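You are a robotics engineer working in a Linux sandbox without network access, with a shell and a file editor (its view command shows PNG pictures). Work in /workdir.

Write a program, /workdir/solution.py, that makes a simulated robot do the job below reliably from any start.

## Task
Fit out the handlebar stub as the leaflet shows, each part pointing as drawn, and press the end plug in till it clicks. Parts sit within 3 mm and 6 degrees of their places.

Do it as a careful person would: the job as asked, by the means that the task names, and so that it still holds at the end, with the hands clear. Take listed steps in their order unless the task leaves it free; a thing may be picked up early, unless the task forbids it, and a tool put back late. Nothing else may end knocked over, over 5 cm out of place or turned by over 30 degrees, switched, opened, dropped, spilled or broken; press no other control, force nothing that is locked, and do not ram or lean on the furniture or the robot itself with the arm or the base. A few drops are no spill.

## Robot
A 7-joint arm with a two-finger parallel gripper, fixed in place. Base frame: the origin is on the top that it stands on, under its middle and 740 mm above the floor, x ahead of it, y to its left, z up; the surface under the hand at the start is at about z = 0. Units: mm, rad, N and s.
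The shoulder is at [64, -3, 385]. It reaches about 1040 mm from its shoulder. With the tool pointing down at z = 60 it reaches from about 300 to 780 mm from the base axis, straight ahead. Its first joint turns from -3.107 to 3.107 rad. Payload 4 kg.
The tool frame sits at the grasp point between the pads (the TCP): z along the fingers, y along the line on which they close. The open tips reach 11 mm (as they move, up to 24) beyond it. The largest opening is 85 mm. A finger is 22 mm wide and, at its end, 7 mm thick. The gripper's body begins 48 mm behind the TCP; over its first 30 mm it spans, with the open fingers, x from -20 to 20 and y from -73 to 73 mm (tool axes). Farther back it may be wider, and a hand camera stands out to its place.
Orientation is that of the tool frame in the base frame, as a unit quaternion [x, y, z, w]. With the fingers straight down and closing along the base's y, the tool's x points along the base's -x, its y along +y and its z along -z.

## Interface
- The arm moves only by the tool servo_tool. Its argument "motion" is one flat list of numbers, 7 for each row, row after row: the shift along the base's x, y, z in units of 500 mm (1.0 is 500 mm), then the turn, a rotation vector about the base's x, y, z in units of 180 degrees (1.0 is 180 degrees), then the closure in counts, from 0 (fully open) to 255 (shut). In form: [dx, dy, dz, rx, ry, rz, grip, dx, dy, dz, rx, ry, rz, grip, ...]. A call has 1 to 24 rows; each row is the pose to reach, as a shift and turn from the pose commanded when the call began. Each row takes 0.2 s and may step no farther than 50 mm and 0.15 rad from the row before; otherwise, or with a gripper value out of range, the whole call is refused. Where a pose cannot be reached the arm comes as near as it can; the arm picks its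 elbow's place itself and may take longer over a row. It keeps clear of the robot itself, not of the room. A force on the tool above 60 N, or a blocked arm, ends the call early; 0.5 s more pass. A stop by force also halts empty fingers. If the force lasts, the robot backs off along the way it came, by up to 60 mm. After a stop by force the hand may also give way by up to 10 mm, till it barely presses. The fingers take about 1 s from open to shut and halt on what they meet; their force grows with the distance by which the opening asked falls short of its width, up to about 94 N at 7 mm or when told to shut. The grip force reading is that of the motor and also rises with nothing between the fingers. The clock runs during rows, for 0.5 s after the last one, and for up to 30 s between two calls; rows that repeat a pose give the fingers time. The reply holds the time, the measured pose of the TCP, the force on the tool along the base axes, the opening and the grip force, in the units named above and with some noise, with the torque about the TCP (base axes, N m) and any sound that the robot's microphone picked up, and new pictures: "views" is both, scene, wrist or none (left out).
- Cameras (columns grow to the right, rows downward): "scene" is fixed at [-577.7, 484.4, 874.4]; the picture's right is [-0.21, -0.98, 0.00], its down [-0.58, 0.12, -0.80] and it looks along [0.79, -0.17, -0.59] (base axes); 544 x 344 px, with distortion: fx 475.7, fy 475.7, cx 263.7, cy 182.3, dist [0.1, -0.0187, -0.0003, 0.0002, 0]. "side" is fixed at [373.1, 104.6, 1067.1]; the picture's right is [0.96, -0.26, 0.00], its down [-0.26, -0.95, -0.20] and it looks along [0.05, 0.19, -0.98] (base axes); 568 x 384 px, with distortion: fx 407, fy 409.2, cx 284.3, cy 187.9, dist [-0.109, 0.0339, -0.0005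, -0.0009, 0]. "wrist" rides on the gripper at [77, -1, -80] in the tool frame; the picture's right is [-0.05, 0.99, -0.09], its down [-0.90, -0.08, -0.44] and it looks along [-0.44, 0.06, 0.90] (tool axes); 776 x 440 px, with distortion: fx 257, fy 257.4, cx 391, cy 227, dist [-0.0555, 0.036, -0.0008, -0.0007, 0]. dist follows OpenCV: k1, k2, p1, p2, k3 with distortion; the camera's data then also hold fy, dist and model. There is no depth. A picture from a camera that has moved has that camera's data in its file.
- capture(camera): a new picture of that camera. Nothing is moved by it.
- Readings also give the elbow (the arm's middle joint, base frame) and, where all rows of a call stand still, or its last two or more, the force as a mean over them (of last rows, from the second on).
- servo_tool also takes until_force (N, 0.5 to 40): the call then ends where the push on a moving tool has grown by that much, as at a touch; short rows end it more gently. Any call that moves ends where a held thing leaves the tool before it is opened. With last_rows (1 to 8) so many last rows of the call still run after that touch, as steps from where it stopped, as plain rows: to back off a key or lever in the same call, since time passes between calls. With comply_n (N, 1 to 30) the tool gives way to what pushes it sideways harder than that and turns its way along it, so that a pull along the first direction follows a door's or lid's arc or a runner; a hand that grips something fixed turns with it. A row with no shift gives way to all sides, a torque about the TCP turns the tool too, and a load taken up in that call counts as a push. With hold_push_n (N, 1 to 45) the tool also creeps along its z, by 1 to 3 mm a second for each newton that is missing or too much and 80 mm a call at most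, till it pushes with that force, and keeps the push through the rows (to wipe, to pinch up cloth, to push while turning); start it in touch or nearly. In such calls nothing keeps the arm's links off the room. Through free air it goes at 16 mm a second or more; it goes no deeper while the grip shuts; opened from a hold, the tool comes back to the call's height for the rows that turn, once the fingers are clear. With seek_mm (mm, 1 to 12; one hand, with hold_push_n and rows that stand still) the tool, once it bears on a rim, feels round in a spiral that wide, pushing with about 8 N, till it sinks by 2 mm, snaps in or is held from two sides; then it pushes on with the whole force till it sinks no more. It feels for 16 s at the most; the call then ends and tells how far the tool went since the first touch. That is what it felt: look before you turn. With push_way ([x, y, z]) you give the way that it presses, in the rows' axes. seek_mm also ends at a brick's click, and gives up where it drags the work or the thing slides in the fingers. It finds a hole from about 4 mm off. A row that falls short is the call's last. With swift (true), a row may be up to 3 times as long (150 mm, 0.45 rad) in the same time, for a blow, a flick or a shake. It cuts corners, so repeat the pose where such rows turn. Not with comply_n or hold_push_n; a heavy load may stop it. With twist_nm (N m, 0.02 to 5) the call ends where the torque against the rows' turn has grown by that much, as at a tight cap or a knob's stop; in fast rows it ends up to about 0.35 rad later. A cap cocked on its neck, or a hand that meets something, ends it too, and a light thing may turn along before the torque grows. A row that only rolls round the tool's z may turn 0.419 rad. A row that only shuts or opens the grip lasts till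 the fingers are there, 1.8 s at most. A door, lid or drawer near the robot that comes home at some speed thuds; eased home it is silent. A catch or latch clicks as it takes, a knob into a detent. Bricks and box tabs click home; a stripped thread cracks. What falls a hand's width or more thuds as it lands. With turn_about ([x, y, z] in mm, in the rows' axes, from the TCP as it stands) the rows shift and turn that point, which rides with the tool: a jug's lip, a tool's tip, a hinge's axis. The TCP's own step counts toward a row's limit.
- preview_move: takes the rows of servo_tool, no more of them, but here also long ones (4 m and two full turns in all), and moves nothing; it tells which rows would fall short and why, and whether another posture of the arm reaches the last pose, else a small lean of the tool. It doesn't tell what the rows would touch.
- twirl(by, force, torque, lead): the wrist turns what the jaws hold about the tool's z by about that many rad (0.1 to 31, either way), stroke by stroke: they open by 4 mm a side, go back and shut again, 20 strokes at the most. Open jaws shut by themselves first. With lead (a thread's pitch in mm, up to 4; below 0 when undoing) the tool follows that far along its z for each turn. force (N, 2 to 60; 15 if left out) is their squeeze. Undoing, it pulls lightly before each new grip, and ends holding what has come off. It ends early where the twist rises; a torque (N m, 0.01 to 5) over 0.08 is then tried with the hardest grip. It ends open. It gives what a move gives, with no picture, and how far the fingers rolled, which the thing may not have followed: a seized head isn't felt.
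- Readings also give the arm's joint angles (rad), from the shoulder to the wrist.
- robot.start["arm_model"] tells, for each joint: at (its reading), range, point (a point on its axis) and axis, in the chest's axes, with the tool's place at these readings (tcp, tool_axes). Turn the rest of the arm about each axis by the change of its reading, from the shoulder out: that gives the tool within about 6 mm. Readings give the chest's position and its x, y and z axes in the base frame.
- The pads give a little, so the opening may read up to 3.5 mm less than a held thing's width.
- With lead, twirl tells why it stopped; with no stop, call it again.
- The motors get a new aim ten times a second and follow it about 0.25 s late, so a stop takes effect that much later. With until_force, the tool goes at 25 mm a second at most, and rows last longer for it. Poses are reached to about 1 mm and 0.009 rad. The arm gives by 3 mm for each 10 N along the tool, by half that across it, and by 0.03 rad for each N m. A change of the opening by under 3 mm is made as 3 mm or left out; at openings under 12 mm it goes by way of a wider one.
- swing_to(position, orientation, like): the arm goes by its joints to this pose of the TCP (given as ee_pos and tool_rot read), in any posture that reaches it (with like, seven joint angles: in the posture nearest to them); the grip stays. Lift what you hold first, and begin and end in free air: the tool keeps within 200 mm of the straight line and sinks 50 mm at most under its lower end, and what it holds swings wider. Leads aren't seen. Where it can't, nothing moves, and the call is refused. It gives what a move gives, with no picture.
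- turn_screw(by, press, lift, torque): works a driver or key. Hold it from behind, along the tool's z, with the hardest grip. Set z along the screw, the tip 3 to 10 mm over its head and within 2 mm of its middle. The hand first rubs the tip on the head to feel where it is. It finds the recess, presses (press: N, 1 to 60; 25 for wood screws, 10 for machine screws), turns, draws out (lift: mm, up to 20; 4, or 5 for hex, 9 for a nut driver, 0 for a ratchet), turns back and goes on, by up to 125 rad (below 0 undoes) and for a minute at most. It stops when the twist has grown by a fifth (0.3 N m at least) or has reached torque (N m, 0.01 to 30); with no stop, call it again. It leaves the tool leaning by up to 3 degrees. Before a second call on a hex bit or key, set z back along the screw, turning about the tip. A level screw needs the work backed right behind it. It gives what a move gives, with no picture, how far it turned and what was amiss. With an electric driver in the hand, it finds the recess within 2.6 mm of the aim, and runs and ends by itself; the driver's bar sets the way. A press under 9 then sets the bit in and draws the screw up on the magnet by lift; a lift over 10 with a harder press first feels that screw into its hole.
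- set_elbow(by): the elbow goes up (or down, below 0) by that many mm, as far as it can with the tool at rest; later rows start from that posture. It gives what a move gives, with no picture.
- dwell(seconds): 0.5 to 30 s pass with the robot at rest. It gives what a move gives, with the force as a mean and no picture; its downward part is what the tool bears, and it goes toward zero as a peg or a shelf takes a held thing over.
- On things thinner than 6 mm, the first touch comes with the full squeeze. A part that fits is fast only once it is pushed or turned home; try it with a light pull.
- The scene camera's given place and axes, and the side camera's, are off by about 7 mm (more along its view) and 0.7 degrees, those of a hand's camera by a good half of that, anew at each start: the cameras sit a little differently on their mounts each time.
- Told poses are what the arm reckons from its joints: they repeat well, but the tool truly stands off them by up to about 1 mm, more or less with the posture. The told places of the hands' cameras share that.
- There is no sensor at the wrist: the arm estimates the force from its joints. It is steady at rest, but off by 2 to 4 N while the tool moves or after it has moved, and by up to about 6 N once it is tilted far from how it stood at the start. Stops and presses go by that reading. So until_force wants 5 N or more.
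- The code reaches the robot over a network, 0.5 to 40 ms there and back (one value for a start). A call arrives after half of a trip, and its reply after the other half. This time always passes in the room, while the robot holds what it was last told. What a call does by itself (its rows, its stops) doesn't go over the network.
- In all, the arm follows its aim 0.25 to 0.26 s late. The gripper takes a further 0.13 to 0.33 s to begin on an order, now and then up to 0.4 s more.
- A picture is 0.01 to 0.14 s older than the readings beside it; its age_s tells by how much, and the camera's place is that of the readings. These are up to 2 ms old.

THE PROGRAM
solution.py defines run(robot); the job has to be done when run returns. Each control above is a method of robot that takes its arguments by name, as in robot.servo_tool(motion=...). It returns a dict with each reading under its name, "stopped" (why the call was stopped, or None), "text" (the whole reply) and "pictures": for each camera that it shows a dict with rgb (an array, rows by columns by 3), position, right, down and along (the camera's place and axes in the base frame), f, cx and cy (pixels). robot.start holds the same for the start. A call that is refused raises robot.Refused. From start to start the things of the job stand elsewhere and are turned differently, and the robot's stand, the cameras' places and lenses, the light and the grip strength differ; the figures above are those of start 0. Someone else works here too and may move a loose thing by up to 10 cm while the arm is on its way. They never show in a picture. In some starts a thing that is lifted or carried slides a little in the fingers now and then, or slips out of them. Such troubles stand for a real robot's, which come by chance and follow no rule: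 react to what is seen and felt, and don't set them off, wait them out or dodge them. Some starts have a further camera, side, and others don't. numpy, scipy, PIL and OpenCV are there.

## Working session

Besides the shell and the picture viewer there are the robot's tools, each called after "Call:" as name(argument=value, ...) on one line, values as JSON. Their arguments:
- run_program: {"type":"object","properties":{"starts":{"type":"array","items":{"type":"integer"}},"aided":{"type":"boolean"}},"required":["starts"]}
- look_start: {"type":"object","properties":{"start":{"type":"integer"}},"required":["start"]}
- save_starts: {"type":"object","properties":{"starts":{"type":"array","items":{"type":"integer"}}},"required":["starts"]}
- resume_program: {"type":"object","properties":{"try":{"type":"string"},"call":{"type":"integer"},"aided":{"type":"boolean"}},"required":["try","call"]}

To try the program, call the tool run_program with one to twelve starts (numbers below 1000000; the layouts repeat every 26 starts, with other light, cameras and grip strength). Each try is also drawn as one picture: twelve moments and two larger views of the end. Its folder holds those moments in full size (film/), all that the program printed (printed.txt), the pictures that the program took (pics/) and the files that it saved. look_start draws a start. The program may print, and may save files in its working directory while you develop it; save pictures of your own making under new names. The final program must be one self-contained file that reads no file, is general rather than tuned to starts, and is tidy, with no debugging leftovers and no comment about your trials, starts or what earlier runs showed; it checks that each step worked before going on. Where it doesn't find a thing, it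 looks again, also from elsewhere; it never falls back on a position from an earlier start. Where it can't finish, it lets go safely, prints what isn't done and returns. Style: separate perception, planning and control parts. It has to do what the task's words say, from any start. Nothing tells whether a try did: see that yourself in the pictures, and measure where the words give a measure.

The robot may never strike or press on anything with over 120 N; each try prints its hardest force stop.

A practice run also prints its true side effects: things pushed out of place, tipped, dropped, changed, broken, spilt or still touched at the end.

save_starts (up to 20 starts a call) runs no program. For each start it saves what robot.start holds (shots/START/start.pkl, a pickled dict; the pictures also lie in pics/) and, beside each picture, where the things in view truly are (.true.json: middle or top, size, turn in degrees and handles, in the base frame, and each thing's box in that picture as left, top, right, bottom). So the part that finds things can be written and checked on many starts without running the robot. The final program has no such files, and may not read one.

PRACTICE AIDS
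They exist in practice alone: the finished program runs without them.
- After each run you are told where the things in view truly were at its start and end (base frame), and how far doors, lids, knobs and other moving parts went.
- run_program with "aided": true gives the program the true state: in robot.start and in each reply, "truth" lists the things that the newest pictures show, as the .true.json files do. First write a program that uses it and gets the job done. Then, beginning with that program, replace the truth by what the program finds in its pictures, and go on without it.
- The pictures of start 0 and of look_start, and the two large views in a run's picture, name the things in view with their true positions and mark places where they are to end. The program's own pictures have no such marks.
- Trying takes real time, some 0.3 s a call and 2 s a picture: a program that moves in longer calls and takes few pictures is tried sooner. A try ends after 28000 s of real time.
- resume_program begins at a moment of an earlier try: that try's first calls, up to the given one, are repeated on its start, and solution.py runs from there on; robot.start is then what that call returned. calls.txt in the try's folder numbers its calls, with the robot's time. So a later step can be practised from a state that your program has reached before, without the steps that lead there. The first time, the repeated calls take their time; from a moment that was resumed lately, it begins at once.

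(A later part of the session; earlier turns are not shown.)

```bash
cd /workdir; cat src/p_job.py
```

```text
# =============================================================================
# The job
# =============================================================================

MOST_STEPS = 24
MOST_IMPASSES = 3
MOST_CORRECTIONS = 5
MOST_OFFERS = 5

# By how much the fingers fall short of a part's width: as a rule, so that a soft part stays
# round enough for the tube, and where a soft part isn't felt at that.
FIRM_SQUEEZE = 7
LIGHT_SQUEEZES = (3.6, 3.0, 4.2, 2.4)
HARDER_SQUEEZES = (8.5, 13, 18)


@dataclass
class Hold:
    """A part in the fingers, the way by which it was taken, and how often it may still
    be offered to the tube before it is set down and taken anew."""

    part: Part
    grasp: Grasp
    source: Access
    offers: int

    @property
    def squashed(self):
        return self.part.kind.soft and not self.grasp.by_wall


class Job:
    """Fits the parts one after the other, checking each step."""

    def __init__(self, robot):
        self.arm = Arm(robot)
        self.scene = self.hand = None
        self.target = self.way = self.hold = None
        self.stack_checked, self.impasses = True, 0
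        self.shunned, self.corrected = [], []
        self.light_squeezes = cycle(LIGHT_SQUEEZES)

    def planner(self, tight=False):
        return Planner(self.scene, self.hand, self.arm.kinematics, self.shunned, tight)

    # Looking round

    def views_from(self, poses):
        self.arm.spread(OPENINGS[-1])
        views = []
        for pose in poses:
            try:
                self.arm.swing(pose)
                views.append(self.arm.look())
            except Hindered:
                continue
        return views

    def survey(self):
        arm, kinematics = self.arm, self.arm.kinematics
        spots = spot_stub_feet([View(p, Mount()) for p in arm.reading["pictures"].values()])
        ahead = [520 * heading(bearing(arm.pose.p) + a * DEG) for a in (0, -35, 35, -70, 70)]
        for place in [*spots[:3], *ahead]:
            views = self.views_from(viewpoints(kinematics, place, FIRST_LOOKS))
            stub = find_stub(views, place) if views else None
            if stub:
                views = self.views_from(viewpoints(kinematics, stub.pose.p, SURVEY)) or views
                self.scene = Scene(stub, views)
                self.hand = Hand(views[0].hand.pose.inverse() @ views[0].pose)
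                return
        raise Setback("the stub wasn't found")

    def look_round(self, place, looks=SEARCH):
        planner = self.planner()
        poses = [pose for pose in viewpoints(self.arm.kinematics, place, looks)
                 if planner.over_relief([pose.shifted(-40 * Z)], OPENINGS[-1])]
        views = self.views_from(poses)
        if views:
            self.scene.find_missing(views)

    def look_for(self, parts):
        """Looks for what has left its place, and farther round if none of the parts is
        known. Returns those that are."""
        scene = self.scene
        while scene.lost_at:
            place = scene.lost_at.pop()
            if scene.missing:
                self.look_round(place)
        for offset in [0 * Z] + [230 * heading(a * DEG) for a in range(20 * self.impasses, 360, 60)]:
            if not any(part.body for part in parts):
                self.look_round(scene.stub.pose.p + offset, SEARCH if offset.any() else SURVEY)
        if not any(part.body for part in parts):
            raise Impasse("it wasn't found")
        return [part for part in parts if part.body]

    def check_stack(self):
        place = self.scene.stub.pose.p + self.scene.stack[-1].kind.height / 2 * Z
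        views = self.views_from(viewpoints(self.arm.kinematics, place, INSPECTION))
        if not views:
            raise Setback("the stub couldn't be looked at")
        self.scene.check_stack(views)
        self.stack_checked = True

    # Moving along a planned way

    def enter(self, way):
        self.withdraw()
        self.target = way.poses[0]
        self.arm.swing(way.poses[-1])
        self.way = way

    def carry_to(self, way):
        """Enters a way with the held part, by a low route if there is one: it can't fall far from there."""
        arm, hold, source = self.arm, self.hold, self.way
        route = source and self.planner().low_route(hold.part, hold.grasp, arm.joints, source, way)
        if route and arm.reach(source.stretch(arm.height, route[0].p[2]) + route, 15):
            self.target, self.way = way.poses[0], way
        else:
            self.enter(way)

    def stretch_to(self, rise):
        poses = self.way.poses
        return self.way.stretch(self.arm.height, min(poses[0].p[2] + rise, poses[-1].p[2]))

    def sink_to(self, height, force=10, step=4):
        """Goes straight down. Tells whether it ended early at a touch."""
        return self.arm.feel([self.arm.aim.shifted((height - self.arm.aim.p[2]) * Z)], force, step)

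    def withdraw(self):
        if self.way:
            way = self.way.passing(self.arm.pose)
            *poses, top = way.stretch(self.arm.height, way.poses[-1].p[2])
            self.arm.reach([*poses, self.arm.kinematics.drawn_in(top)], 15)
            if self.arm.height < top.p[2] - 15:
                raise Hindered("the hand didn't come clear")
            self.way = None

    # Taking, carrying and letting go

    def approach(self, part, way):
        """Brings the open fingers round a part, looking at it on the way down. Returns the last view."""
        arm, scene, views, missing = self.arm, self.scene, [], self.scene.missing
        part.body = way.body
        play = ON_STUB if part in scene.stack else STANDING if part.upright else LYING
        self.enter(way)
        arm.spread(way.opening)
        for rise in (200, 100, 40, 0):
            if rise >= 100 and play is not ON_STUB:
                arm.move(self.stretch_to(rise))
            elif arm.feel(self.stretch_to(rise)) and arm.height > self.way.poses[0].p[2] + 2.5:
                raise Hindered("the hand met something on its way down")
            view, before = arm.look(), part.body
            if rise >= 100:
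                scene.watch(view)
            if part.body and not scene.follow(part, [view], play, earlier=views) and play is not ON_STUB:
                scene.forget(part)
            if scene.missing != missing or part.body.distance_moved(way.body) > 7:
                raise Setback("things aren't where they were")
            views = [view] if part.body.distance_moved(before) > 3 else [*views, view]
            self.way = way.ending_at(part.body.pose @ way.grasp.tool)
        if arm.pose.distance(self.way.poses[0], 0) > (0.7 if way.grasp.by_wall else 2):
            arm.feel(self.way.poses[:1])
        return view

    def squeezes(self, move):
        if not move.part.kind.soft or move.picking.grasp.by_wall:
            return [FIRM_SQUEEZE]
        return [next(self.light_squeezes) if move.purpose is Purpose.MOUNT else FIRM_SQUEEZE, *HARDER_SQUEEZES]

    def take(self, move):
        arm, part, way = self.arm, move.part, move.picking
        view = self.approach(part, way)
        if not arm.grip(way.grasp.width, self.squeezes(move)):
            arm.spread(way.opening)
            if part not in self.scene.stack:
                self.scene.forget(part)
            raise Hindered("the fingers didn't get hold of it")
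        across = arm.pose.R[:, 1]
        centred = part.body.pose.shifted(across * (across @ (arm.pose.p - self.way.poses[0].p)))
        self.hold = Hold(part, replace(way.grasp, tool=centred.inverse() @ arm.pose), way,
                         MOST_OFFERS * (move.purpose is Purpose.MOUNT))
        if way.grasp.by_wall:
            self.confirm_shape(view)

    def confirm_shape(self, before):
        """Lets go of a part that has lost the outline that it had in the view before."""
        part, view = self.hold.part, self.arm.look()
        standing, others = part.body, self.scene.bodies(part)
        self.check_held(view)
        if support(part.body, [view], others) < 0.75 * support(standing, [before], others):
            self.let_go()
            part.body, part.misfits = standing, part.misfits + 1
            raise Setback("it doesn't stay round when it is taken by its wall")

    def track_held(self):
        part = self.hold.part
        part.body = part.body.at(self.arm.pose @ self.hold.grasp.tool.inverse())
        return part

    def check_held(self, view, on_stub=False):
        """Sees how the part sits in the fingers. Tells whether it was made out."""
        part, grasp, tool = self.track_held(), self.hold.grasp, self.arm.pose
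        play = BY_WALL if grasp.by_wall else IN_HAND
        if self.hold.squashed:
            shape = part.kind.shape.flattened(grasp.tool.R[:, 1], min(1, self.arm.held_width / grasp.width))
            part.body, play = replace(part.body, shape=shape), SQUASHED
        seen = (self.scene.follow(part, [view], ON_STUB) if on_stub
                else self.scene.follow(part, [view], play, tool @ PAD_MIDDLE))
        part.body = replace(part.body, shape=part.kind.shape)
        self.hold.grasp = replace(grasp, tool=part.body.pose.inverse() @ tool)
        return seen

    def keep_to(self, way, offset=0):
        """Fits the way to the grasp as it now is, unless that needs a new plan."""
        tool = way.body.pose @ self.hold.grasp.tool
        higher = np.clip(tool.p[2] - way.poses[0].p[2], 0, 30)
        if tool.distance(way.poses[0].shifted(higher * Z), 100) > (13 if way.grasp.by_wall else 7):
            raise Setback("it slid in the fingers")
        self.way = way.ending_at(tool.shifted(offset))

    def let_go(self):
        part, self.hold = self.track_held(), None
        self.arm.spread(self.way.opening)
        return part

    def touch_down(self, sure):
        """Lowers the held part onto the top and lets it go. Unless it is sure to stand
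        where the way leads, it is to be looked for."""
        arm, way, grasp = self.arm, self.way, self.hold.grasp
        early = arm.feel(self.stretch_to(3)) or arm.feel(self.stretch_to(-1), 6, 0.5)
        sure = sure and not (early and arm.height > way.poses[0].p[2] + 3)
        part = self.let_go()
        if sure and part.upright:
            part.body = way.body
        else:
            part.tried += (grasp,)
            self.scene.forget(part)

    def set_down(self, way):
        """Puts the held part on the top by a planned way, else back where it was."""
        self.carry_to(way or self.hold.source)
        sure = way and self.check_held(self.arm.look())
        if sure:
            self.keep_to(way)
        self.arm.move(self.stretch_to(50))
        self.touch_down(sure)

    def drag(self, way):
        """Draws the held part just over the top to where the way leads."""
        arm = self.arm
        self.way, self.target = way, way.poses[0]
        if arm.feel([arm.aim.shifted(6 * Z), way.poses[0].shifted(6 * Z)], 12, 5):
            raise Hindered("it met something on the top")
        self.touch_down(True)

    # Fitting

    def confirm_hold(self, view):
        if not self.check_held(view):
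            self.hold.offers = 0
            raise Setback("it isn't in the fingers as it was taken")

    def line_up(self, way):
        """Holds the part just over the tube. Returns the tool's height as they meet."""
        arm, scene = self.arm, self.scene
        rim = scene.tube_top[2] - way.body.corners[:, 2].min()
        self.carry_to(way)
        for gap in (HEADROOM, 5):
            arm.move(self.stretch_to(rim + gap), 12)
            view = arm.look()
            self.confirm_hold(view)
            self.keep_to(way, scene.tube_offset(view))
        arm.move(self.stretch_to(rim + 4), 3)
        return self.way.poses[0].p[2] + rim

    def thread_on(self, rim):
        """Gets the held part onto the tube's end."""
        arm, force = self.arm, 15 if self.hold.part.kind is PLUG else 9
        if self.sink_to(rim - 8, force, 0.8) and arm.height > rim - 3.5:
            arm.press(force, 3, seek_mm=4)
        self.confirm_hold(arm.look())

    def coax_on(self, rim):
        """Wrings a squashed part on the tube's end till the tube opens its bore. That spreads
        the fingers; till then the part slides up between them."""
        arm, hold = self.arm, self.hold
        hold.offers = 0
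        self.sink_to(rim - 1, 9, 0.8)
        for _ in range(4):
            opened = arm.opening > hold.grasp.width - 1.6
            arm.wring(self.scene.tube_top, 2.5)
            if opened:
                hold.offers = MOST_OFFERS // 2
                return self.thread_on(arm.height + 2)
        self.confirm_hold(arm.look())

    def uncock(self):
        """Frees a part that jams on the tube: a soft one by setting it upright and wringing
        it, another by raising the side on which it is held."""
        arm, part, top = self.arm, self.hold.part, self.scene.tube_top
        self.check_held(arm.look())
        if part.kind.soft:
            arm.trace([arm.pose.turned(turn_onto(part.body.axis, unit(part.body.axis + 2 * Z)), top)], 3)
            for depth in (5, 7):
                arm.wring(top, depth)
        else:
            hinge = unit(np.cross(arm.pose.p - part.body.pose.p, Z))
            arm.trace([arm.pose.turned(turn(hinge * 2 * DEG), part.body.pose.p)], 3)

    def lower(self):
        """Brings the held part down the tube and lets it go just over the way's end,
        since a push would turn the loose parts below."""
        arm, way = self.arm, self.way
        for _ in range(4):
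            end = max(way.poses[0].p[2], arm.height + way.body.pose.p[2] - self.track_held().body.pose.p[2])
            if arm.height < end + 4 or not self.sink_to(end + 3, 12) or arm.height < end + 20:
                self.leave_on_stub(self.let_go())
                return
            self.uncock()
        self.hold.offers = 0
        raise Setback("it stuck on the tube")

    def leave_on_stub(self, part):
        if part not in self.scene.stack:
            self.scene.stack.append(part)
        part.body, self.stack_checked = self.scene.seat(part), False

    def mount(self, way):
        self.hold.offers -= 1
        part, rim = self.hold.part, self.line_up(way)
        flat = self.hold.squashed and self.arm.opening < self.hold.grasp.width - 1.6
        (self.coax_on if flat else self.thread_on)(rim)
        if not self.scene.on_tube(part.body) or part.body.axis[2] < np.cos(6 * DEG):
            part.misfits += not self.hold.offers
            raise Setback("it didn't go onto the tube")
        self.lower()

    def straighten(self, way):
        """Turns the held part round the tube to where the way leads. A soft one that only
        hung on the tube's end is put on anew."""
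        self.check_held(self.arm.look(), on_stub=True)
        start, grasp = self.hold.part.body.pose, self.hold.grasp
        end = Pose(way.body.pose.R, np.append(way.body.pose.p[:2], start.p[2] + 1))
        self.arm.feel([start.toward(end, share) @ grasp.tool for share in np.linspace(0.2, 1, 5)], 12)
        self.way = way
        if self.hold.part.kind.soft and start.p[2] > self.scene.tube_top[2] - 10:
            self.hold.offers = MOST_OFFERS
            self.mount(way)
        else:
            self.lower()

    def carry_out(self, move):
        if move.purpose is Purpose.STRAIGHTEN:
            self.corrected.append(move.part)
            self.stack_checked = False
        self.take(move)
        {Purpose.MOUNT: self.mount, Purpose.SHIFT: self.set_down, Purpose.DRAG: self.drag,
         Purpose.STRAIGHTEN: self.straighten}[move.purpose](move.placing)

    def deliver(self):
        """Goes on with a part that is still held after a setback."""
        hold, planner = self.hold, self.planner()
        way = planner.mounting(hold.part, hold.grasp) if hold.offers else None
        if way and not way.blockers:
            self.mount(way)
        else:
            hold.offers = 0
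            self.set_down(planner.setting_down(hold.part, hold.grasp))

    def press_plug(self):
        """Presses on the plug's cap with the tips of the shut fingers."""
        arm, plug = self.arm, self.scene.stack[-1]
        above = viewpoints(arm.kinematics, self.scene.stub.pose.p, STRAIGHT_DOWN)[0]
        home = Pose(above.R, self.scene.seat(plug).point(8 * Z) + finger_reach(0) * Z)
        self.enter(Access(plug.body, None, 0, [home, above], 0, []))
        arm.spread(0)
        self.stack_checked = False
        self.sink_to(home.p[2] + 16)
        self.sink_to(home.p[2] - 2, 8, 1)
        for force in (25, 45):
            if not arm.clicked:
                arm.press(force, 8)
        while not arm.clicked and arm.load < 52 and arm.height > home.p[2] - 3 and not arm.reading["stopped"]:
            arm.servo([arm.aim.shifted(-1.5 * Z)] * 2)
        if not arm.clicked:
            raise Impasse("the plug didn't click")

    # The order of things

    def recover(self):
        """Takes note of a part that has slipped out, and brings the hand up. A part that
        won't come off the tube is left on it."""
        arm, scene = self.arm, self.scene
        if self.hold and self.hold.squashed:
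            arm.grip(self.hold.grasp.width, HARDER_SQUEEZES)
        if self.hold and not arm.gripping:
            self.hold.part.misfits += self.hold.grasp.by_wall
            part, self.hold = self.track_held(), None
            if part in scene.stack or part in scene.due and scene.off_tube(part.body) < 8:
                self.leave_on_stub(part)
            else:
                scene.forget(part)
                self.stack_checked = not scene.stack
            if self.way:
                arm.spread(self.way.opening)
        try:
            self.withdraw()
        except Hindered:
            if self.hold and scene.on_tube(self.track_held().body):
                self.leave_on_stub(self.let_go())
            raise

    def correction(self):
        """The move that sets the lowest crooked part straight, or None."""
        moves = (self.planner().straightening(part) for part in self.scene.stack
                 if not self.scene.sits_well(part) and self.corrected.count(part) < MOST_CORRECTIONS)
        return next(filter(None, moves), None)

    def step(self, count):
        """Does the next thing toward having so many parts fitted. Tells whether they are."""
        scene = self.scene
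        self.recover()
        if self.hold:
            self.deliver()
            return False
        if not self.stack_checked:
            self.check_stack()
        move = self.correction()
        if not move and len(scene.stack) < count:
            parts = self.look_for(scene.due)
            move = self.planner().next_move(parts) or self.planner(tight=True).next_move(parts)
            if not move:
                self.shunned.clear()
                parts[0].misfits += 1
                scene.forget(parts[0])
                raise Impasse("the hand has no way to it")
        if move:
            self.carry_out(move)
        elif count == len(LEAFLET_ORDER) and not self.arm.clicked:
            self.press_plug()
        else:
            return True
        return False

    def fit(self, count):
        self.shunned, self.impasses, self.arm.heard = [], 0, ""
        for _ in range(MOST_STEPS):
            try:
                if self.step(count):
                    return
            except Setback as setback:
                print(f"Step {count}, {LEAFLET_ORDER[count - 1].name}: {setback}.")
                if isinstance(setback, Hindered) and self.target:
                    self.shunned.append(self.target)
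                self.impasses += isinstance(setback, Impasse)
                if self.impasses == MOST_IMPASSES:
                    break
        raise Setback("too many tries failed")

    def stand_down(self):
        """Puts down what is still held and brings the hand clear."""
        for _ in range(MOST_OFFERS):
            try:
                self.recover()
                if self.hold:
                    self.hold.offers = 0
                    self.deliver()
            except Setback as setback:
                print(f"Letting go: {setback}.")

    def run(self):
        done = 0
        try:
            self.survey()
            while done < len(LEAFLET_ORDER):
                self.fit(done + 1)
                done += 1
        except Setback as setback:
            print(f"Stopped: {setback}.")
            self.stand_down()
        faults = [f"the {part.kind.name} doesn't seem to sit as drawn"
                  for part in (self.scene.stack[:done] if done else []) if not self.scene.sits_well(part)]
        faults += [f"the {kind.name} isn't fitted" for kind in LEAFLET_ORDER[done:]]
        print(f"Not done: {'; '.join(faults)}." if faults else "All parts are fitted and the plug has clicked.")


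def run(robot):
    Job(robot).run()
```

```bash
cd /workdir; cat src/m_control.py
```

```text
# =============================================================================
# Control
# =============================================================================

SHUT = 1.5


class Setback(Exception):
    """A step didn't work; it may be tried again."""


class Hindered(Setback):
    """The arm didn't get where it was sent."""


class Impasse(Setback):
    """A setback that a further try seldom mends."""


class Arm:
    """Moves the arm and the fingers, and takes the pictures."""

    def __init__(self, robot):
        self.robot, self.reading = robot, robot.start
        self.kinematics, self.mount = Kinematics(robot.start), Mount()
        self.aim, self.asked_opening = self.pose, OPENINGS[-1]
        self.gripping, self.heard = False, ""

    @property
    def pose(self):
        return Pose(Rotation.from_quat(self.reading["tool_rot"]).as_matrix(),
                    self.reading["ee_pos"])

    @property
    def joints(self):
        return np.array(self.reading["joint angles"])

    @property
    def height(self):
        return self.reading["ee_pos"][2]

    @property
    def opening(self):
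        return self.reading["grip_width"]

    @property
    def held_width(self):
        """The opening with what the pads give under a light squeeze."""
        return self.opening - 0.8 + self.reading["grip_force"] / 10

    @property
    def load(self):
        return self.reading["wrist_force"][2]

    @property
    def clicked(self):
        return "snap" in self.heard or "click" in self.heard

    def call(self, control, aim, **arguments):
        """Runs a control that ends at the aim. Tells whether it got there."""
        try:
            self.reading = getattr(self.robot, control)(**arguments)
        except self.robot.Refused as refusal:
            raise Hindered(f"a move was refused ({refusal})") from None
        self.heard += str(self.reading.get("heard", ""))
        arrived = not self.reading["stopped"] and self.pose.distance(aim, 60) < 3
        self.aim = aim if arrived else self.pose
        if self.gripping and (self.reading["grip_force"] < 0.4 or self.opening < SHUT):
            self.gripping = False
            raise Setback("it slipped out of the fingers")
        return arrived

    def servo(self, rows, views="none", **options):
        closure = round(np.interp(self.asked_opening, OPENINGS, COUNTS))
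        motion = [[*shift / 500, *spin / np.pi, closure] for shift, spin in map(self.aim.gap, rows)]
        return self.call("servo_tool", rows[-1], motion=np.ravel(motion).tolist(), views=views,
                         **options)

    def trace(self, poses, step, **options):
        """Goes through the poses in straight lines. Tells whether nothing stopped it."""
        rows = []
        for a, b in zip([self.aim, *poses], poses):
            count = int(a.distance(b, 250) / step) + 1
            rows += [a.toward(b, (i + 1) / count) for i in range(count)]
        return all(self.servo(rows[i:i + 24], **options) for i in range(0, len(rows), 24))

    def reach(self, poses, step):
        """Goes through the poses, and makes up for ending short. Tells whether it got there."""
        return self.trace(poses, step) or not self.reading["stopped"] and self.trace(poses[-1:], 10)

    def move(self, poses, step=25):
        if not self.reach(poses, step):
            raise Hindered("the arm didn't reach a pose")

    def feel(self, poses, force=10, step=4):
        """Goes slowly through the poses. Tells whether it ended early at a touch."""
        for _ in range(5):
            if self.trace(poses, step, until_force=force):
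                return False
            before, poses = self.pose, poses[-1:]
            if self.trace(poses, step, until_force=force):
                return False
            if self.pose.distance(before, 0) < 3:
                break
        return True

    def swing(self, tool):
        for pose, joints in self.kinematics.legs(self.joints, tool):
            try:
                self.call("swing_to", pose, position=pose.p.tolist(), like=joints.tolist(),
                          orientation=Rotation.from_matrix(pose.R).as_quat().tolist())
            except Hindered:
                self.trace([pose], 20)
            if self.reading["stopped"] or self.pose.distance(pose, 60) > 12:
                raise Hindered("a swing didn't reach its end")

    def spread(self, opening):
        self.gripping, self.asked_opening = False, opening
        if not self.servo([self.aim] * 3):
            self.servo([self.aim] * 3)

    def grip(self, width, squeezes):
        """Squeezes a thing by one amount after the other till it is held. Tells whether it is."""
        for squeeze in squeezes:
            if not self.gripping:
                self.spread(width - squeeze)
                self.gripping = self.reading["grip_force"] > 1.1 and SHUT < self.opening < width + 4
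        return self.gripping

    def wring(self, centre, depth):
        """Sinks by a depth while turning to and fro round the vertical through a centre."""
        sways = 7.5 * DEG * np.array([1, 2, 1, 0, -1, -2, -1, 0])
        self.servo([self.aim.turned(turn(Z * sway), centre).shifted(-depth * i / len(sways) * Z)
                    for i, sway in enumerate(sways, 1)])

    def press(self, force, rows, **options):
        """Pushes straight down with the force, from where the tool stands."""
        self.servo([self.aim] * rows, hold_push_n=force, push_way=[0, 0, -1], **options)
        self.aim = self.pose

    def look(self):
        self.servo([self.aim], views="wrist")
        return View(self.reading["pictures"]["wrist"], self.mount,
                    hand_in_sight(self.pose, self.opening))
```

```bash
cd /workdir; cat src/f_scene.py src/z_debug.py
```

```text
# =============================================================================
# Perception: the scene
# =============================================================================

ALL_YAWS = np.arange(0, 360, 15) * DEG
ALL_DIRECTIONS = [np.sqrt(1 - z * z) * heading(2.4 * i) + z * Z
                  for i, z in enumerate(np.linspace(-0.97, 0.97, 36))]


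def find_stub(views, near):
    """The stub as the hand's camera shows it round a place, or None."""
    calibrate_on_fingers(views)
    found = []
    for foot in [near, *spot_stub_feet(views)[:4]]:
        if np.linalg.norm(foot - near) < 350 and any(v.shows(foot[None])[0] for v in views):
            search = Search(STUB, 1.0, views, Palette(views, foot))
            for guess in search.guesses([foot], 0, [np.eye(3)], ALL_YAWS)[:2]:
                stub = refine(guess, views, (10, 10, 5, 0, 0, 0.2), (5, 3, 2, 1.5))
                found.append((search.merit(stub), stub))
    merit, stub = max(found, key=lambda result: result[0], default=(0, None))
    return stub if merit > 0.25 else None


@dataclass(eq=False)
class Part:
    """One of the leaflet's parts. It has no body while its place isn't known. Tried
    are the grasps in which it has been let go in order to stand it up. Misfits count
    the failures that call for another kind of grasp."""

    kind: Kind
    body: Body = None
    tried: tuple = ()
    misfits: int = 0

    @property
    def upright(self):
        return self.kind.stands(self.body.pose)


@dataclass(frozen=True)
class Play:
    """How far a part may be off along and round three axes, as a rule and after a jolt,
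    and the blurs with which it is fitted as a rule."""

    usual: tuple
    jolt: tuple
    blurs: tuple = (3, 2, 1.2, 0.8)


STANDING = Play((1.5, 1.5, 0.3, 0, 0, 2 * DEG), (10, 10, 0, 0, 0, 0.2))
LYING = Play((1.5, 1.5, 0.4, DEG, DEG, 2 * DEG), (10, 10, 0, 0, 0, 0.2))
IN_HAND = Play((0.1,) * 3 + (0.1 * DEG,) * 3, (7, 0, 7, 0.15, 0.15, 0.15), (1.2, 0.8))
SQUASHED = replace(IN_HAND, jolt=(0, 0, 7, 0.05, 0.15, 0))
BY_WALL = Play((1.5, 0.5, 1.5) + (1.5 * DEG,) * 3, IN_HAND.jolt)
ON_STUB = Play((0.2, 0.2, 0.15, 0.3 * DEG, 0.3 * DEG, 2 * DEG), (0, 0, 12, 0, 0, 0.25))


class Scene:
    """The stub, the parts and the room round them. The stack holds the fitted parts."""

    def __init__(self, stub, views):
        calibrate_on_fingers(views)
        self.palette = Palette(views, stub.pose.p)
        search = Search(STUB, 1.0, views[::2], self.palette)
        guesses = search.guesses([stub.middle], 0, [np.eye(3)], ALL_YAWS)
        self.stub, = calibrate((guesses or [stub])[:1], views, (5, 3, 2, 1.5, 1))
        self.relief = Relief(self.stub.pose.p)
        self.parts, self.stack = [Part(kind) for kind in LEAFLET_ORDER], []
        self.lost_at, self.clutter = [], np.zeros_like(self.relief.nearby)
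        self.find_missing(views)
        found = [p for p in self.loose if p.body.axis[2] > 0.999]
        self.stub, *bodies = calibrate([self.stub] + [p.body for p in found], views, (1.5, 1, 0.7))
        for part, body in zip(found, bodies):
            part.body = body

    @property
    def level(self):
        return self.stub.pose.p[2]

    @property
    def tube_top(self):
        return self.stub.point(TUBE_TOP * Z)

    @property
    def missing(self):
        return [part for part in self.parts if part.body is None]

    @property
    def loose(self):
        return [part for part in self.parts if part.body and part not in self.stack]

    @property
    def due(self):
        """The parts that may go on next."""
        return [part for part in self.parts
                if part not in self.stack and part.kind is LEAFLET_ORDER[len(self.stack)]]

    def bodies(self, but=None):
        return [self.stub] + [p.body for p in self.parts if p.body and p is not but]

    def seat(self, part):
        """The part's body as the leaflet draws it."""
        step = (self.stack.index(part) if part in self.stack
                else LEAFLET_ORDER.index(part.kind, len(self.stack)))
        below = sum(kind.height for kind in LEAFLET_ORDER[:step])
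        height = TUBE_TOP if part.kind is PLUG else COLLAR_TOP + below
        return Body(part.kind.shape, Pose(self.stub.pose.R, self.stub.point(height * Z)),
                    self.stub.scale)

    def overhung_by(self, part):
        """The loose parts that the hand could hardly get at once this one is fitted."""
        outline = self.seat(part).skin
        return [other for other in self.loose if other.kind is not part.kind
                and np.hypot(*(outline - other.body.middle).T[:2]).min() < 30]

    def off_tube(self, body):
        """How far the tube's end is from the line of a part's bore."""
        return np.hypot(*body.pose.local(self.tube_top)[:2])

    def on_tube(self, body):
        return self.off_tube(body) < 6 and body.corners[:, 2].min() < self.tube_top[2] - 3.5

    def yaw_on_stub(self, body):
        return bearing(body.pose.R[:, 0] @ self.stub.pose.R)

    def sits_well(self, part):
        """Whether a fitted part points as drawn and is down. A plug is down at its click."""
        down = part.kind is PLUG or part.body.pose.p[2] < self.seat(part).pose.p[2] + 4
        return down and (part.kind.round or abs(self.yaw_on_stub(part.body)) < part.kind.slack * DEG)

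    def search_for(self, part, views, alone=True):
        return Search(part.kind.shape, self.stub.scale, views, self.palette, self.bodies(part), alone)

    def sight(self, part, body, views):
        """How many times over the views show a body of the part."""
        return sum(view.shows(body.skin, self.bodies(part)).mean() for view in views)

    def locate(self, part, views):
        """The part's body on the top, or None. It is looked for upright, then fallen, then
        leaning on something; the less likely a pose is, the more merit it has to show."""
        search, allowed = self.search_for(part, views), self.relief.top & ~self.clutter
        seeds, best, score = search.seeds(self.relief.places + 8 * Z, allowed, 6), None, 0
        for ups, count, leeway, doubt, enough in (
                ([Z], 4, (5, 5, 0, 0, 0, 0.2), 0, 1),
                (part.kind.fallen, 8, (5, 5, 0.3, 0.05, 0.05, 0.2), 0.05, 0.42),
                (ALL_DIRECTIONS, 16, (5, 5, 2, 0.2, 0.2, 0.2), 0.09, 0.33)):
            rests = [turn_onto(unit(up), Z) for up in ups]
            for guess in search.guesses(seeds[:1 + 24 // len(ups)], self.level, rests, ALL_YAWS, 3)[:count]:
                body = refine(guess, views, leeway, (4, 2.5, 1.5, 1), search.known)
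                merit = search.merit(body) - doubt
                if merit > score and allowed[self.relief.index(body.middle)] and self.sight(part, body, views) > 1.4:
                    best, score = body, merit
            if score > enough:
                return best
        return None

    def locate_on_stub(self, part, views):
        """The body of the part that went on last, or None. It may be at any height and
        turn, or hang cocked on the tube's end."""
        search, seat = self.search_for(part, views, alone=False), self.seat(part)
        turns = [seat.pose.R @ turn(Z * yaw) for yaw in ([0] if part.kind.round else ALL_YAWS)]
        level = [Pose(rotation, seat.pose.p + rise * Z) for rotation in turns
                 for rise in np.arange(0, self.tube_top[2] - seat.pose.p[2] + 1, 8)]
        cocked = [Pose(turn(heading(side) * tilt * DEG) @ rotation, self.tube_top - 4 * Z)
                  for rotation in turns for side in ALL_YAWS[::2] for tilt in (12, 28)]
        bodies = []
        for poses, leeway in ((level, (0.2, 0.2, 1, 0.005, 0.005, 0.2)), (cocked, (1, 1, 1, 0.1, 0.1, 0.2))):
            bodies += [refine(guess, views, leeway, (4, 2.5, 1.5, 1), search.known, guess.pose)
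                       for guess in sorted(map(seat.at, poses), key=search.colour_share)[-4:]]
        return search.best(bodies, 0.33)

    def find_missing(self, views):
        """Looks for the parts that are missing, and for those that seem to have moved."""
        for view in views:
            self.relief.carve(view, self.palette)
        moved = [part for part in self.loose if self.sight(part, part.body, views) > 1.5
                 and support(part.body, views, self.bodies(part)) < 0.35]
        plainest_last = BAR_END, RING, GRIP, SHIFTER, BELL, PLUG, LEVER
        for part in sorted(self.missing + moved, key=lambda p: plainest_last.index(p.kind)):
            part.body = self.locate(part, views) or part.body
        if not self.missing:
            self.clutter = np.isfinite(self.relief.heights(self.bodies()))

    def forget(self, part):
        self.lost_at.append(np.append(part.body.middle[:2], self.level))
        part.body = None

    def watch(self, view):
        """Forgets the loose parts in whose place the view shows the bare top."""
        for part in self.loose:
            inside, others = part.body.point(part.kind.shape.filling[::7]), self.bodies(part)
            seen = view.shows(inside, others)
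            bare = sample(self.palette.read(view)[1], view.project(inside[seen]))
            if seen.mean() > 0.5 and bare.mean() > 0.6 and support(part.body, [view], others) < 0.3:
                self.forget(part)

    def follow(self, part, views, play, frame=None, earlier=()):
        """Fits a part anew, also to the earlier views unless it has had a jolt since.
        Tells whether the views bear it out, as far as they show it."""
        others = self.bodies(part)
        frame = frame or Pose(p=part.body.pose.p if part in self.stack else part.body.middle)
        if self.sight(part, part.body, views) < 0.25:
            return True
        body = refine(part.body, [*earlier, *views], play.usual, play.blurs, others, frame)
        nudges = [0 * np.array(play.jolt)] + [sign * n for n in np.diag(play.jolt) if n.any() for sign in (-1, 1)]
        starts = [frame @ Pose(turn(n[3:]), n[:3]) @ frame.inverse() @ part.body.pose for n in nudges]
        bodies = [body] + [refine(body.at(start), views, np.maximum(np.divide(play.jolt, 4.5), play.usual),
                                  (8, 5, 3, 2, 1.2, 0.8), others, frame) for start in starts]
        supports = [support(b, views, others) - 0.15 * (b is not body) for b in bodies]
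        if max(supports) < 0.27:
            return False
        body = bodies[np.argmax(supports)]
        unspun = Pose(turn_onto(part.body.axis, body.axis) @ part.body.pose.R, body.pose.p)
        part.body = body.at(unspun) if part.kind.round else body
        return True

    def check_stack(self, views):
        """Fits the parts on the stub anew. Forgets the last one if it isn't there."""
        last = self.stack[-1]
        for part in self.stack[:-1]:
            if not part.kind.round:
                self.follow(part, views, ON_STUB)
        self.follow(last, views, ON_STUB)
        body = (self.search_for(last, views, alone=False).best([last.body], 0.25)
                or self.locate_on_stub(last, views))
        if body:
            last.body = body
        else:
            self.forget(self.stack.pop())

    def tube_offset(self, view):
        """How far the tube's end seems to stand off its place from the arm's posture."""
        end = replace(self.stub, shape=TUBE_END)
        seen = refine(end, [view], (0.3, 0.3, 0.12, 0, 0, 0), (2.5, 1.5, 1), self.bodies()[1:])
        return seen.pose.p - end.pose.p


# ---- dev only ----
import pickle as _pk, time as _tm, traceback as _tb
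_LOG=[]; _REC=[]
_LIVE=[]
def _log(*a):
    _LOG.append(' '.join(str(x) for x in a))
    if _LIVE: _LIVE[0].write(_LOG[-1]+'\n'); _LIVE[0].flush()
def _r(x,n=1): return np.round(np.asarray(x,float),n).tolist()
class _Proxy:
    def __init__(s,robot):
        s._r=robot; s.Refused=robot.Refused; s.start=robot.start; _REC.append(('start',{},s._strip(robot.start))); s.n=0
    def _strip(s,r):
        r=dict(r); r['pictures']={k:dict(p,rgb=cv2.imencode('.png',np.ascontiguousarray(p['rgb']),[cv2.IMWRITE_PNG_COMPRESSION,1])[1]) for k,p in r.get('pictures',{}).items()}; return r
    def __getattr__(s,name):
        def f(**k):
            try: r=getattr(s._r,name)(**k)
            except s.Refused as e: _REC.append((name,k,str(e))); _log('      REFUSED',name,e); raise
            s.n+=1
            _REC.append((name,k,s._strip(r)))
            o={a:b for a,b in k.items() if a not in('motion','views','position','orientation','like','push_way')}
            m=k.get('motion'); st=r['stopped']
            _log(f"      #{s.n} {r['time_s']:.0f}s {name[:5]}",(f"{len(m)//7}r {_r(np.array(m[-7:-4])*500)}" if m else ''),*o.values(),'->',_r(r['ee_pos']),'F',_r(r['wrist_force'],0),'w',r['grip_width'],r['grip_force'],'PIC' if r.get('pictures') else '',r.get('heard',''),('touch' if 'as much as was asked' in st else st) if st else '','SHORT' if 'reach' in r['text'] else '',r.get('the tool went since the first touch',''))
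            return r
        return f
def _wrap(cls,name,before=None,after=None):
    g=getattr(cls,name)
    def f(self,*a,**k):
        c=before(self,*a,**k) if before else None
        t=_tm.process_time(); r=g(self,*a,**k)
        if after: after(self,r,c,_tm.process_time()-t,*a,**k)
        return r
    setattr(cls,name,f)
def _b(b): return None if b is None else f"{_r(b.pose.p)} yaw {bearing(b.pose.R[:,0])/DEG:.1f} up {_r(b.pose.R[2],2)}"
def _acc(a):
    g=a.grasp; f=g.family; R=a.poses[0].R
    d=((f[0].centre,)+f[1:]) if f and isinstance(f[0],Pinch) else f"{_r(g.tool((0,0,14)),0)} w{g.width:.0f} lean {np.arccos(min(1,-R[2,2]))/DEG*np.sign(-R[2,0]):.0f}"
    return f"[{d} open {a.opening:.0f} n{len(a.poses)} c{a.cost:.2f} at {_r(a.body.pose.p,0)} tilt {np.arccos(np.clip(a.body.axis[2],-1,1))/DEG:.0f}]"
def _err(part,b):
    T=[t for t in next((r[2]['truth'] for r in _REC[::-1] if not isinstance(r[2],str) and r[2].get('truth')),[]) if t['name'].endswith(part.kind.name)]
    if not T or b is None: return ''
    c=(b.corners.min(0)+b.corners.max(0))/2; t=min(T,key=lambda t:np.linalg.norm(t['centre']-c))
    return f" | err {_r(c-t['centre'])} yaw {0 if part.kind.round else wrap(bearing(b.pose.R[:,0])-t['yaw']*DEG)/DEG:.1f} tilt {np.arccos(np.clip(b.axis[2],-1,1))/DEG:.0f}/{t.get('tilt')}"
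def _sh(self,r,b0,t,part,views,play,frame=None,**k):
    known=self.bodies(part); b=part.body; d,s=b0.pose.gap(b.pose); R=frame.R if frame else np.eye(3)
    _log('    follow',{STANDING:'top',LYING:'lying',IN_HAND:'hand',BY_WALL:'hand',ON_STUB:'stub'}[play],part.kind.name,'' if r else 'LOST','d',_r(d@R),'rot',_r(s@R/DEG),f'sup {support(b0,views,known):.2f}>{support(b,views,known):.2f}',
         f"off {b.pose.p[2]-self.seat(part).pose.p[2]:.1f} {self.yaw_on_stub(b)/DEG:.1f} merit {self.search_for(part,views,False).merit(b):.2f}" if play is ON_STUB else '',_err(part,b))
def _mv(s,r,c,t,p): _log('PLAN',*((r.part.kind.name,{'MOUNT':'stub','STRAIGHTEN':'stub'}.get(r.purpose.name,r.purpose.name),_acc(r.picking),_acc(r.placing)) if r else ['NONE']),f'{t:.1f}s')
_wrap(Scene,'follow',lambda s,p,*a,**k:p.body,_sh)
_wrap(Scene,'tube_offset',None,lambda s,r,c,t,*a:_log('    tube',_r(r,2)))
_wrap(Scene,'forget',lambda s,p:_log('    forget',p.kind.name))
_wrap(Scene,'locate',None,lambda s,r,c,t,p,v,*a:_log('    locate',p.kind.name,_b(r),r and round(s.search_for(p,v).merit(r),2),f'{t:.1f}s',_err(p,r)))
_wrap(Scene,'locate_on_stub',None,lambda s,r,c,t,p,v,*a:_log('    locate on stub',p.kind.name,_b(r),f'{t:.1f}s',_err(p,r)))
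_wrap(Scene,'__init__',None,lambda s,r,c,t,st,v:_log('scene',_b(s.stub),round(s.stub.scale,3),'top',_r(s.tube_top[2]),'mount',_r(v[0].mount.error[:3]),f'{t:.0f}s'))
_wrap(Planner,'next_move',None,_mv)
_wrap(Planner,'straightening',lambda s,p:_log('STRAIGHTEN',p.kind.name),_mv)
_wrap(Job,'line_up',None,lambda s,r,c,t,*a:_log('    rim',_r(r),'end',_r(s.way.poses[0].p)))
_wrap(Planner,'low_route',None,lambda s,r,c,t,*a:_log('    route',r and (len(r),[round(p.p[2]) for p in r[::max(1,len(r)//8)]+r[-1:]]),f'{t:.1f}s'))
_wrap(Job,'set_down',lambda s,w:_log('    set_down',w and _acc(w)))
_print=print
def print(*a): _log('!!',*a)
_run=run
def run(robot):
    import resource
    _LIVE.append(open('log.txt','w'))
    try: _run(_Proxy(robot))
    except Exception: print(_tb.format_exc()[-900:])
    finally: _log('MB',resource.getrusage(0).ru_maxrss//1000,'cpu',round(_tm.process_time())); _pk.dump(_REC,open('rec.pkl','wb'))
```

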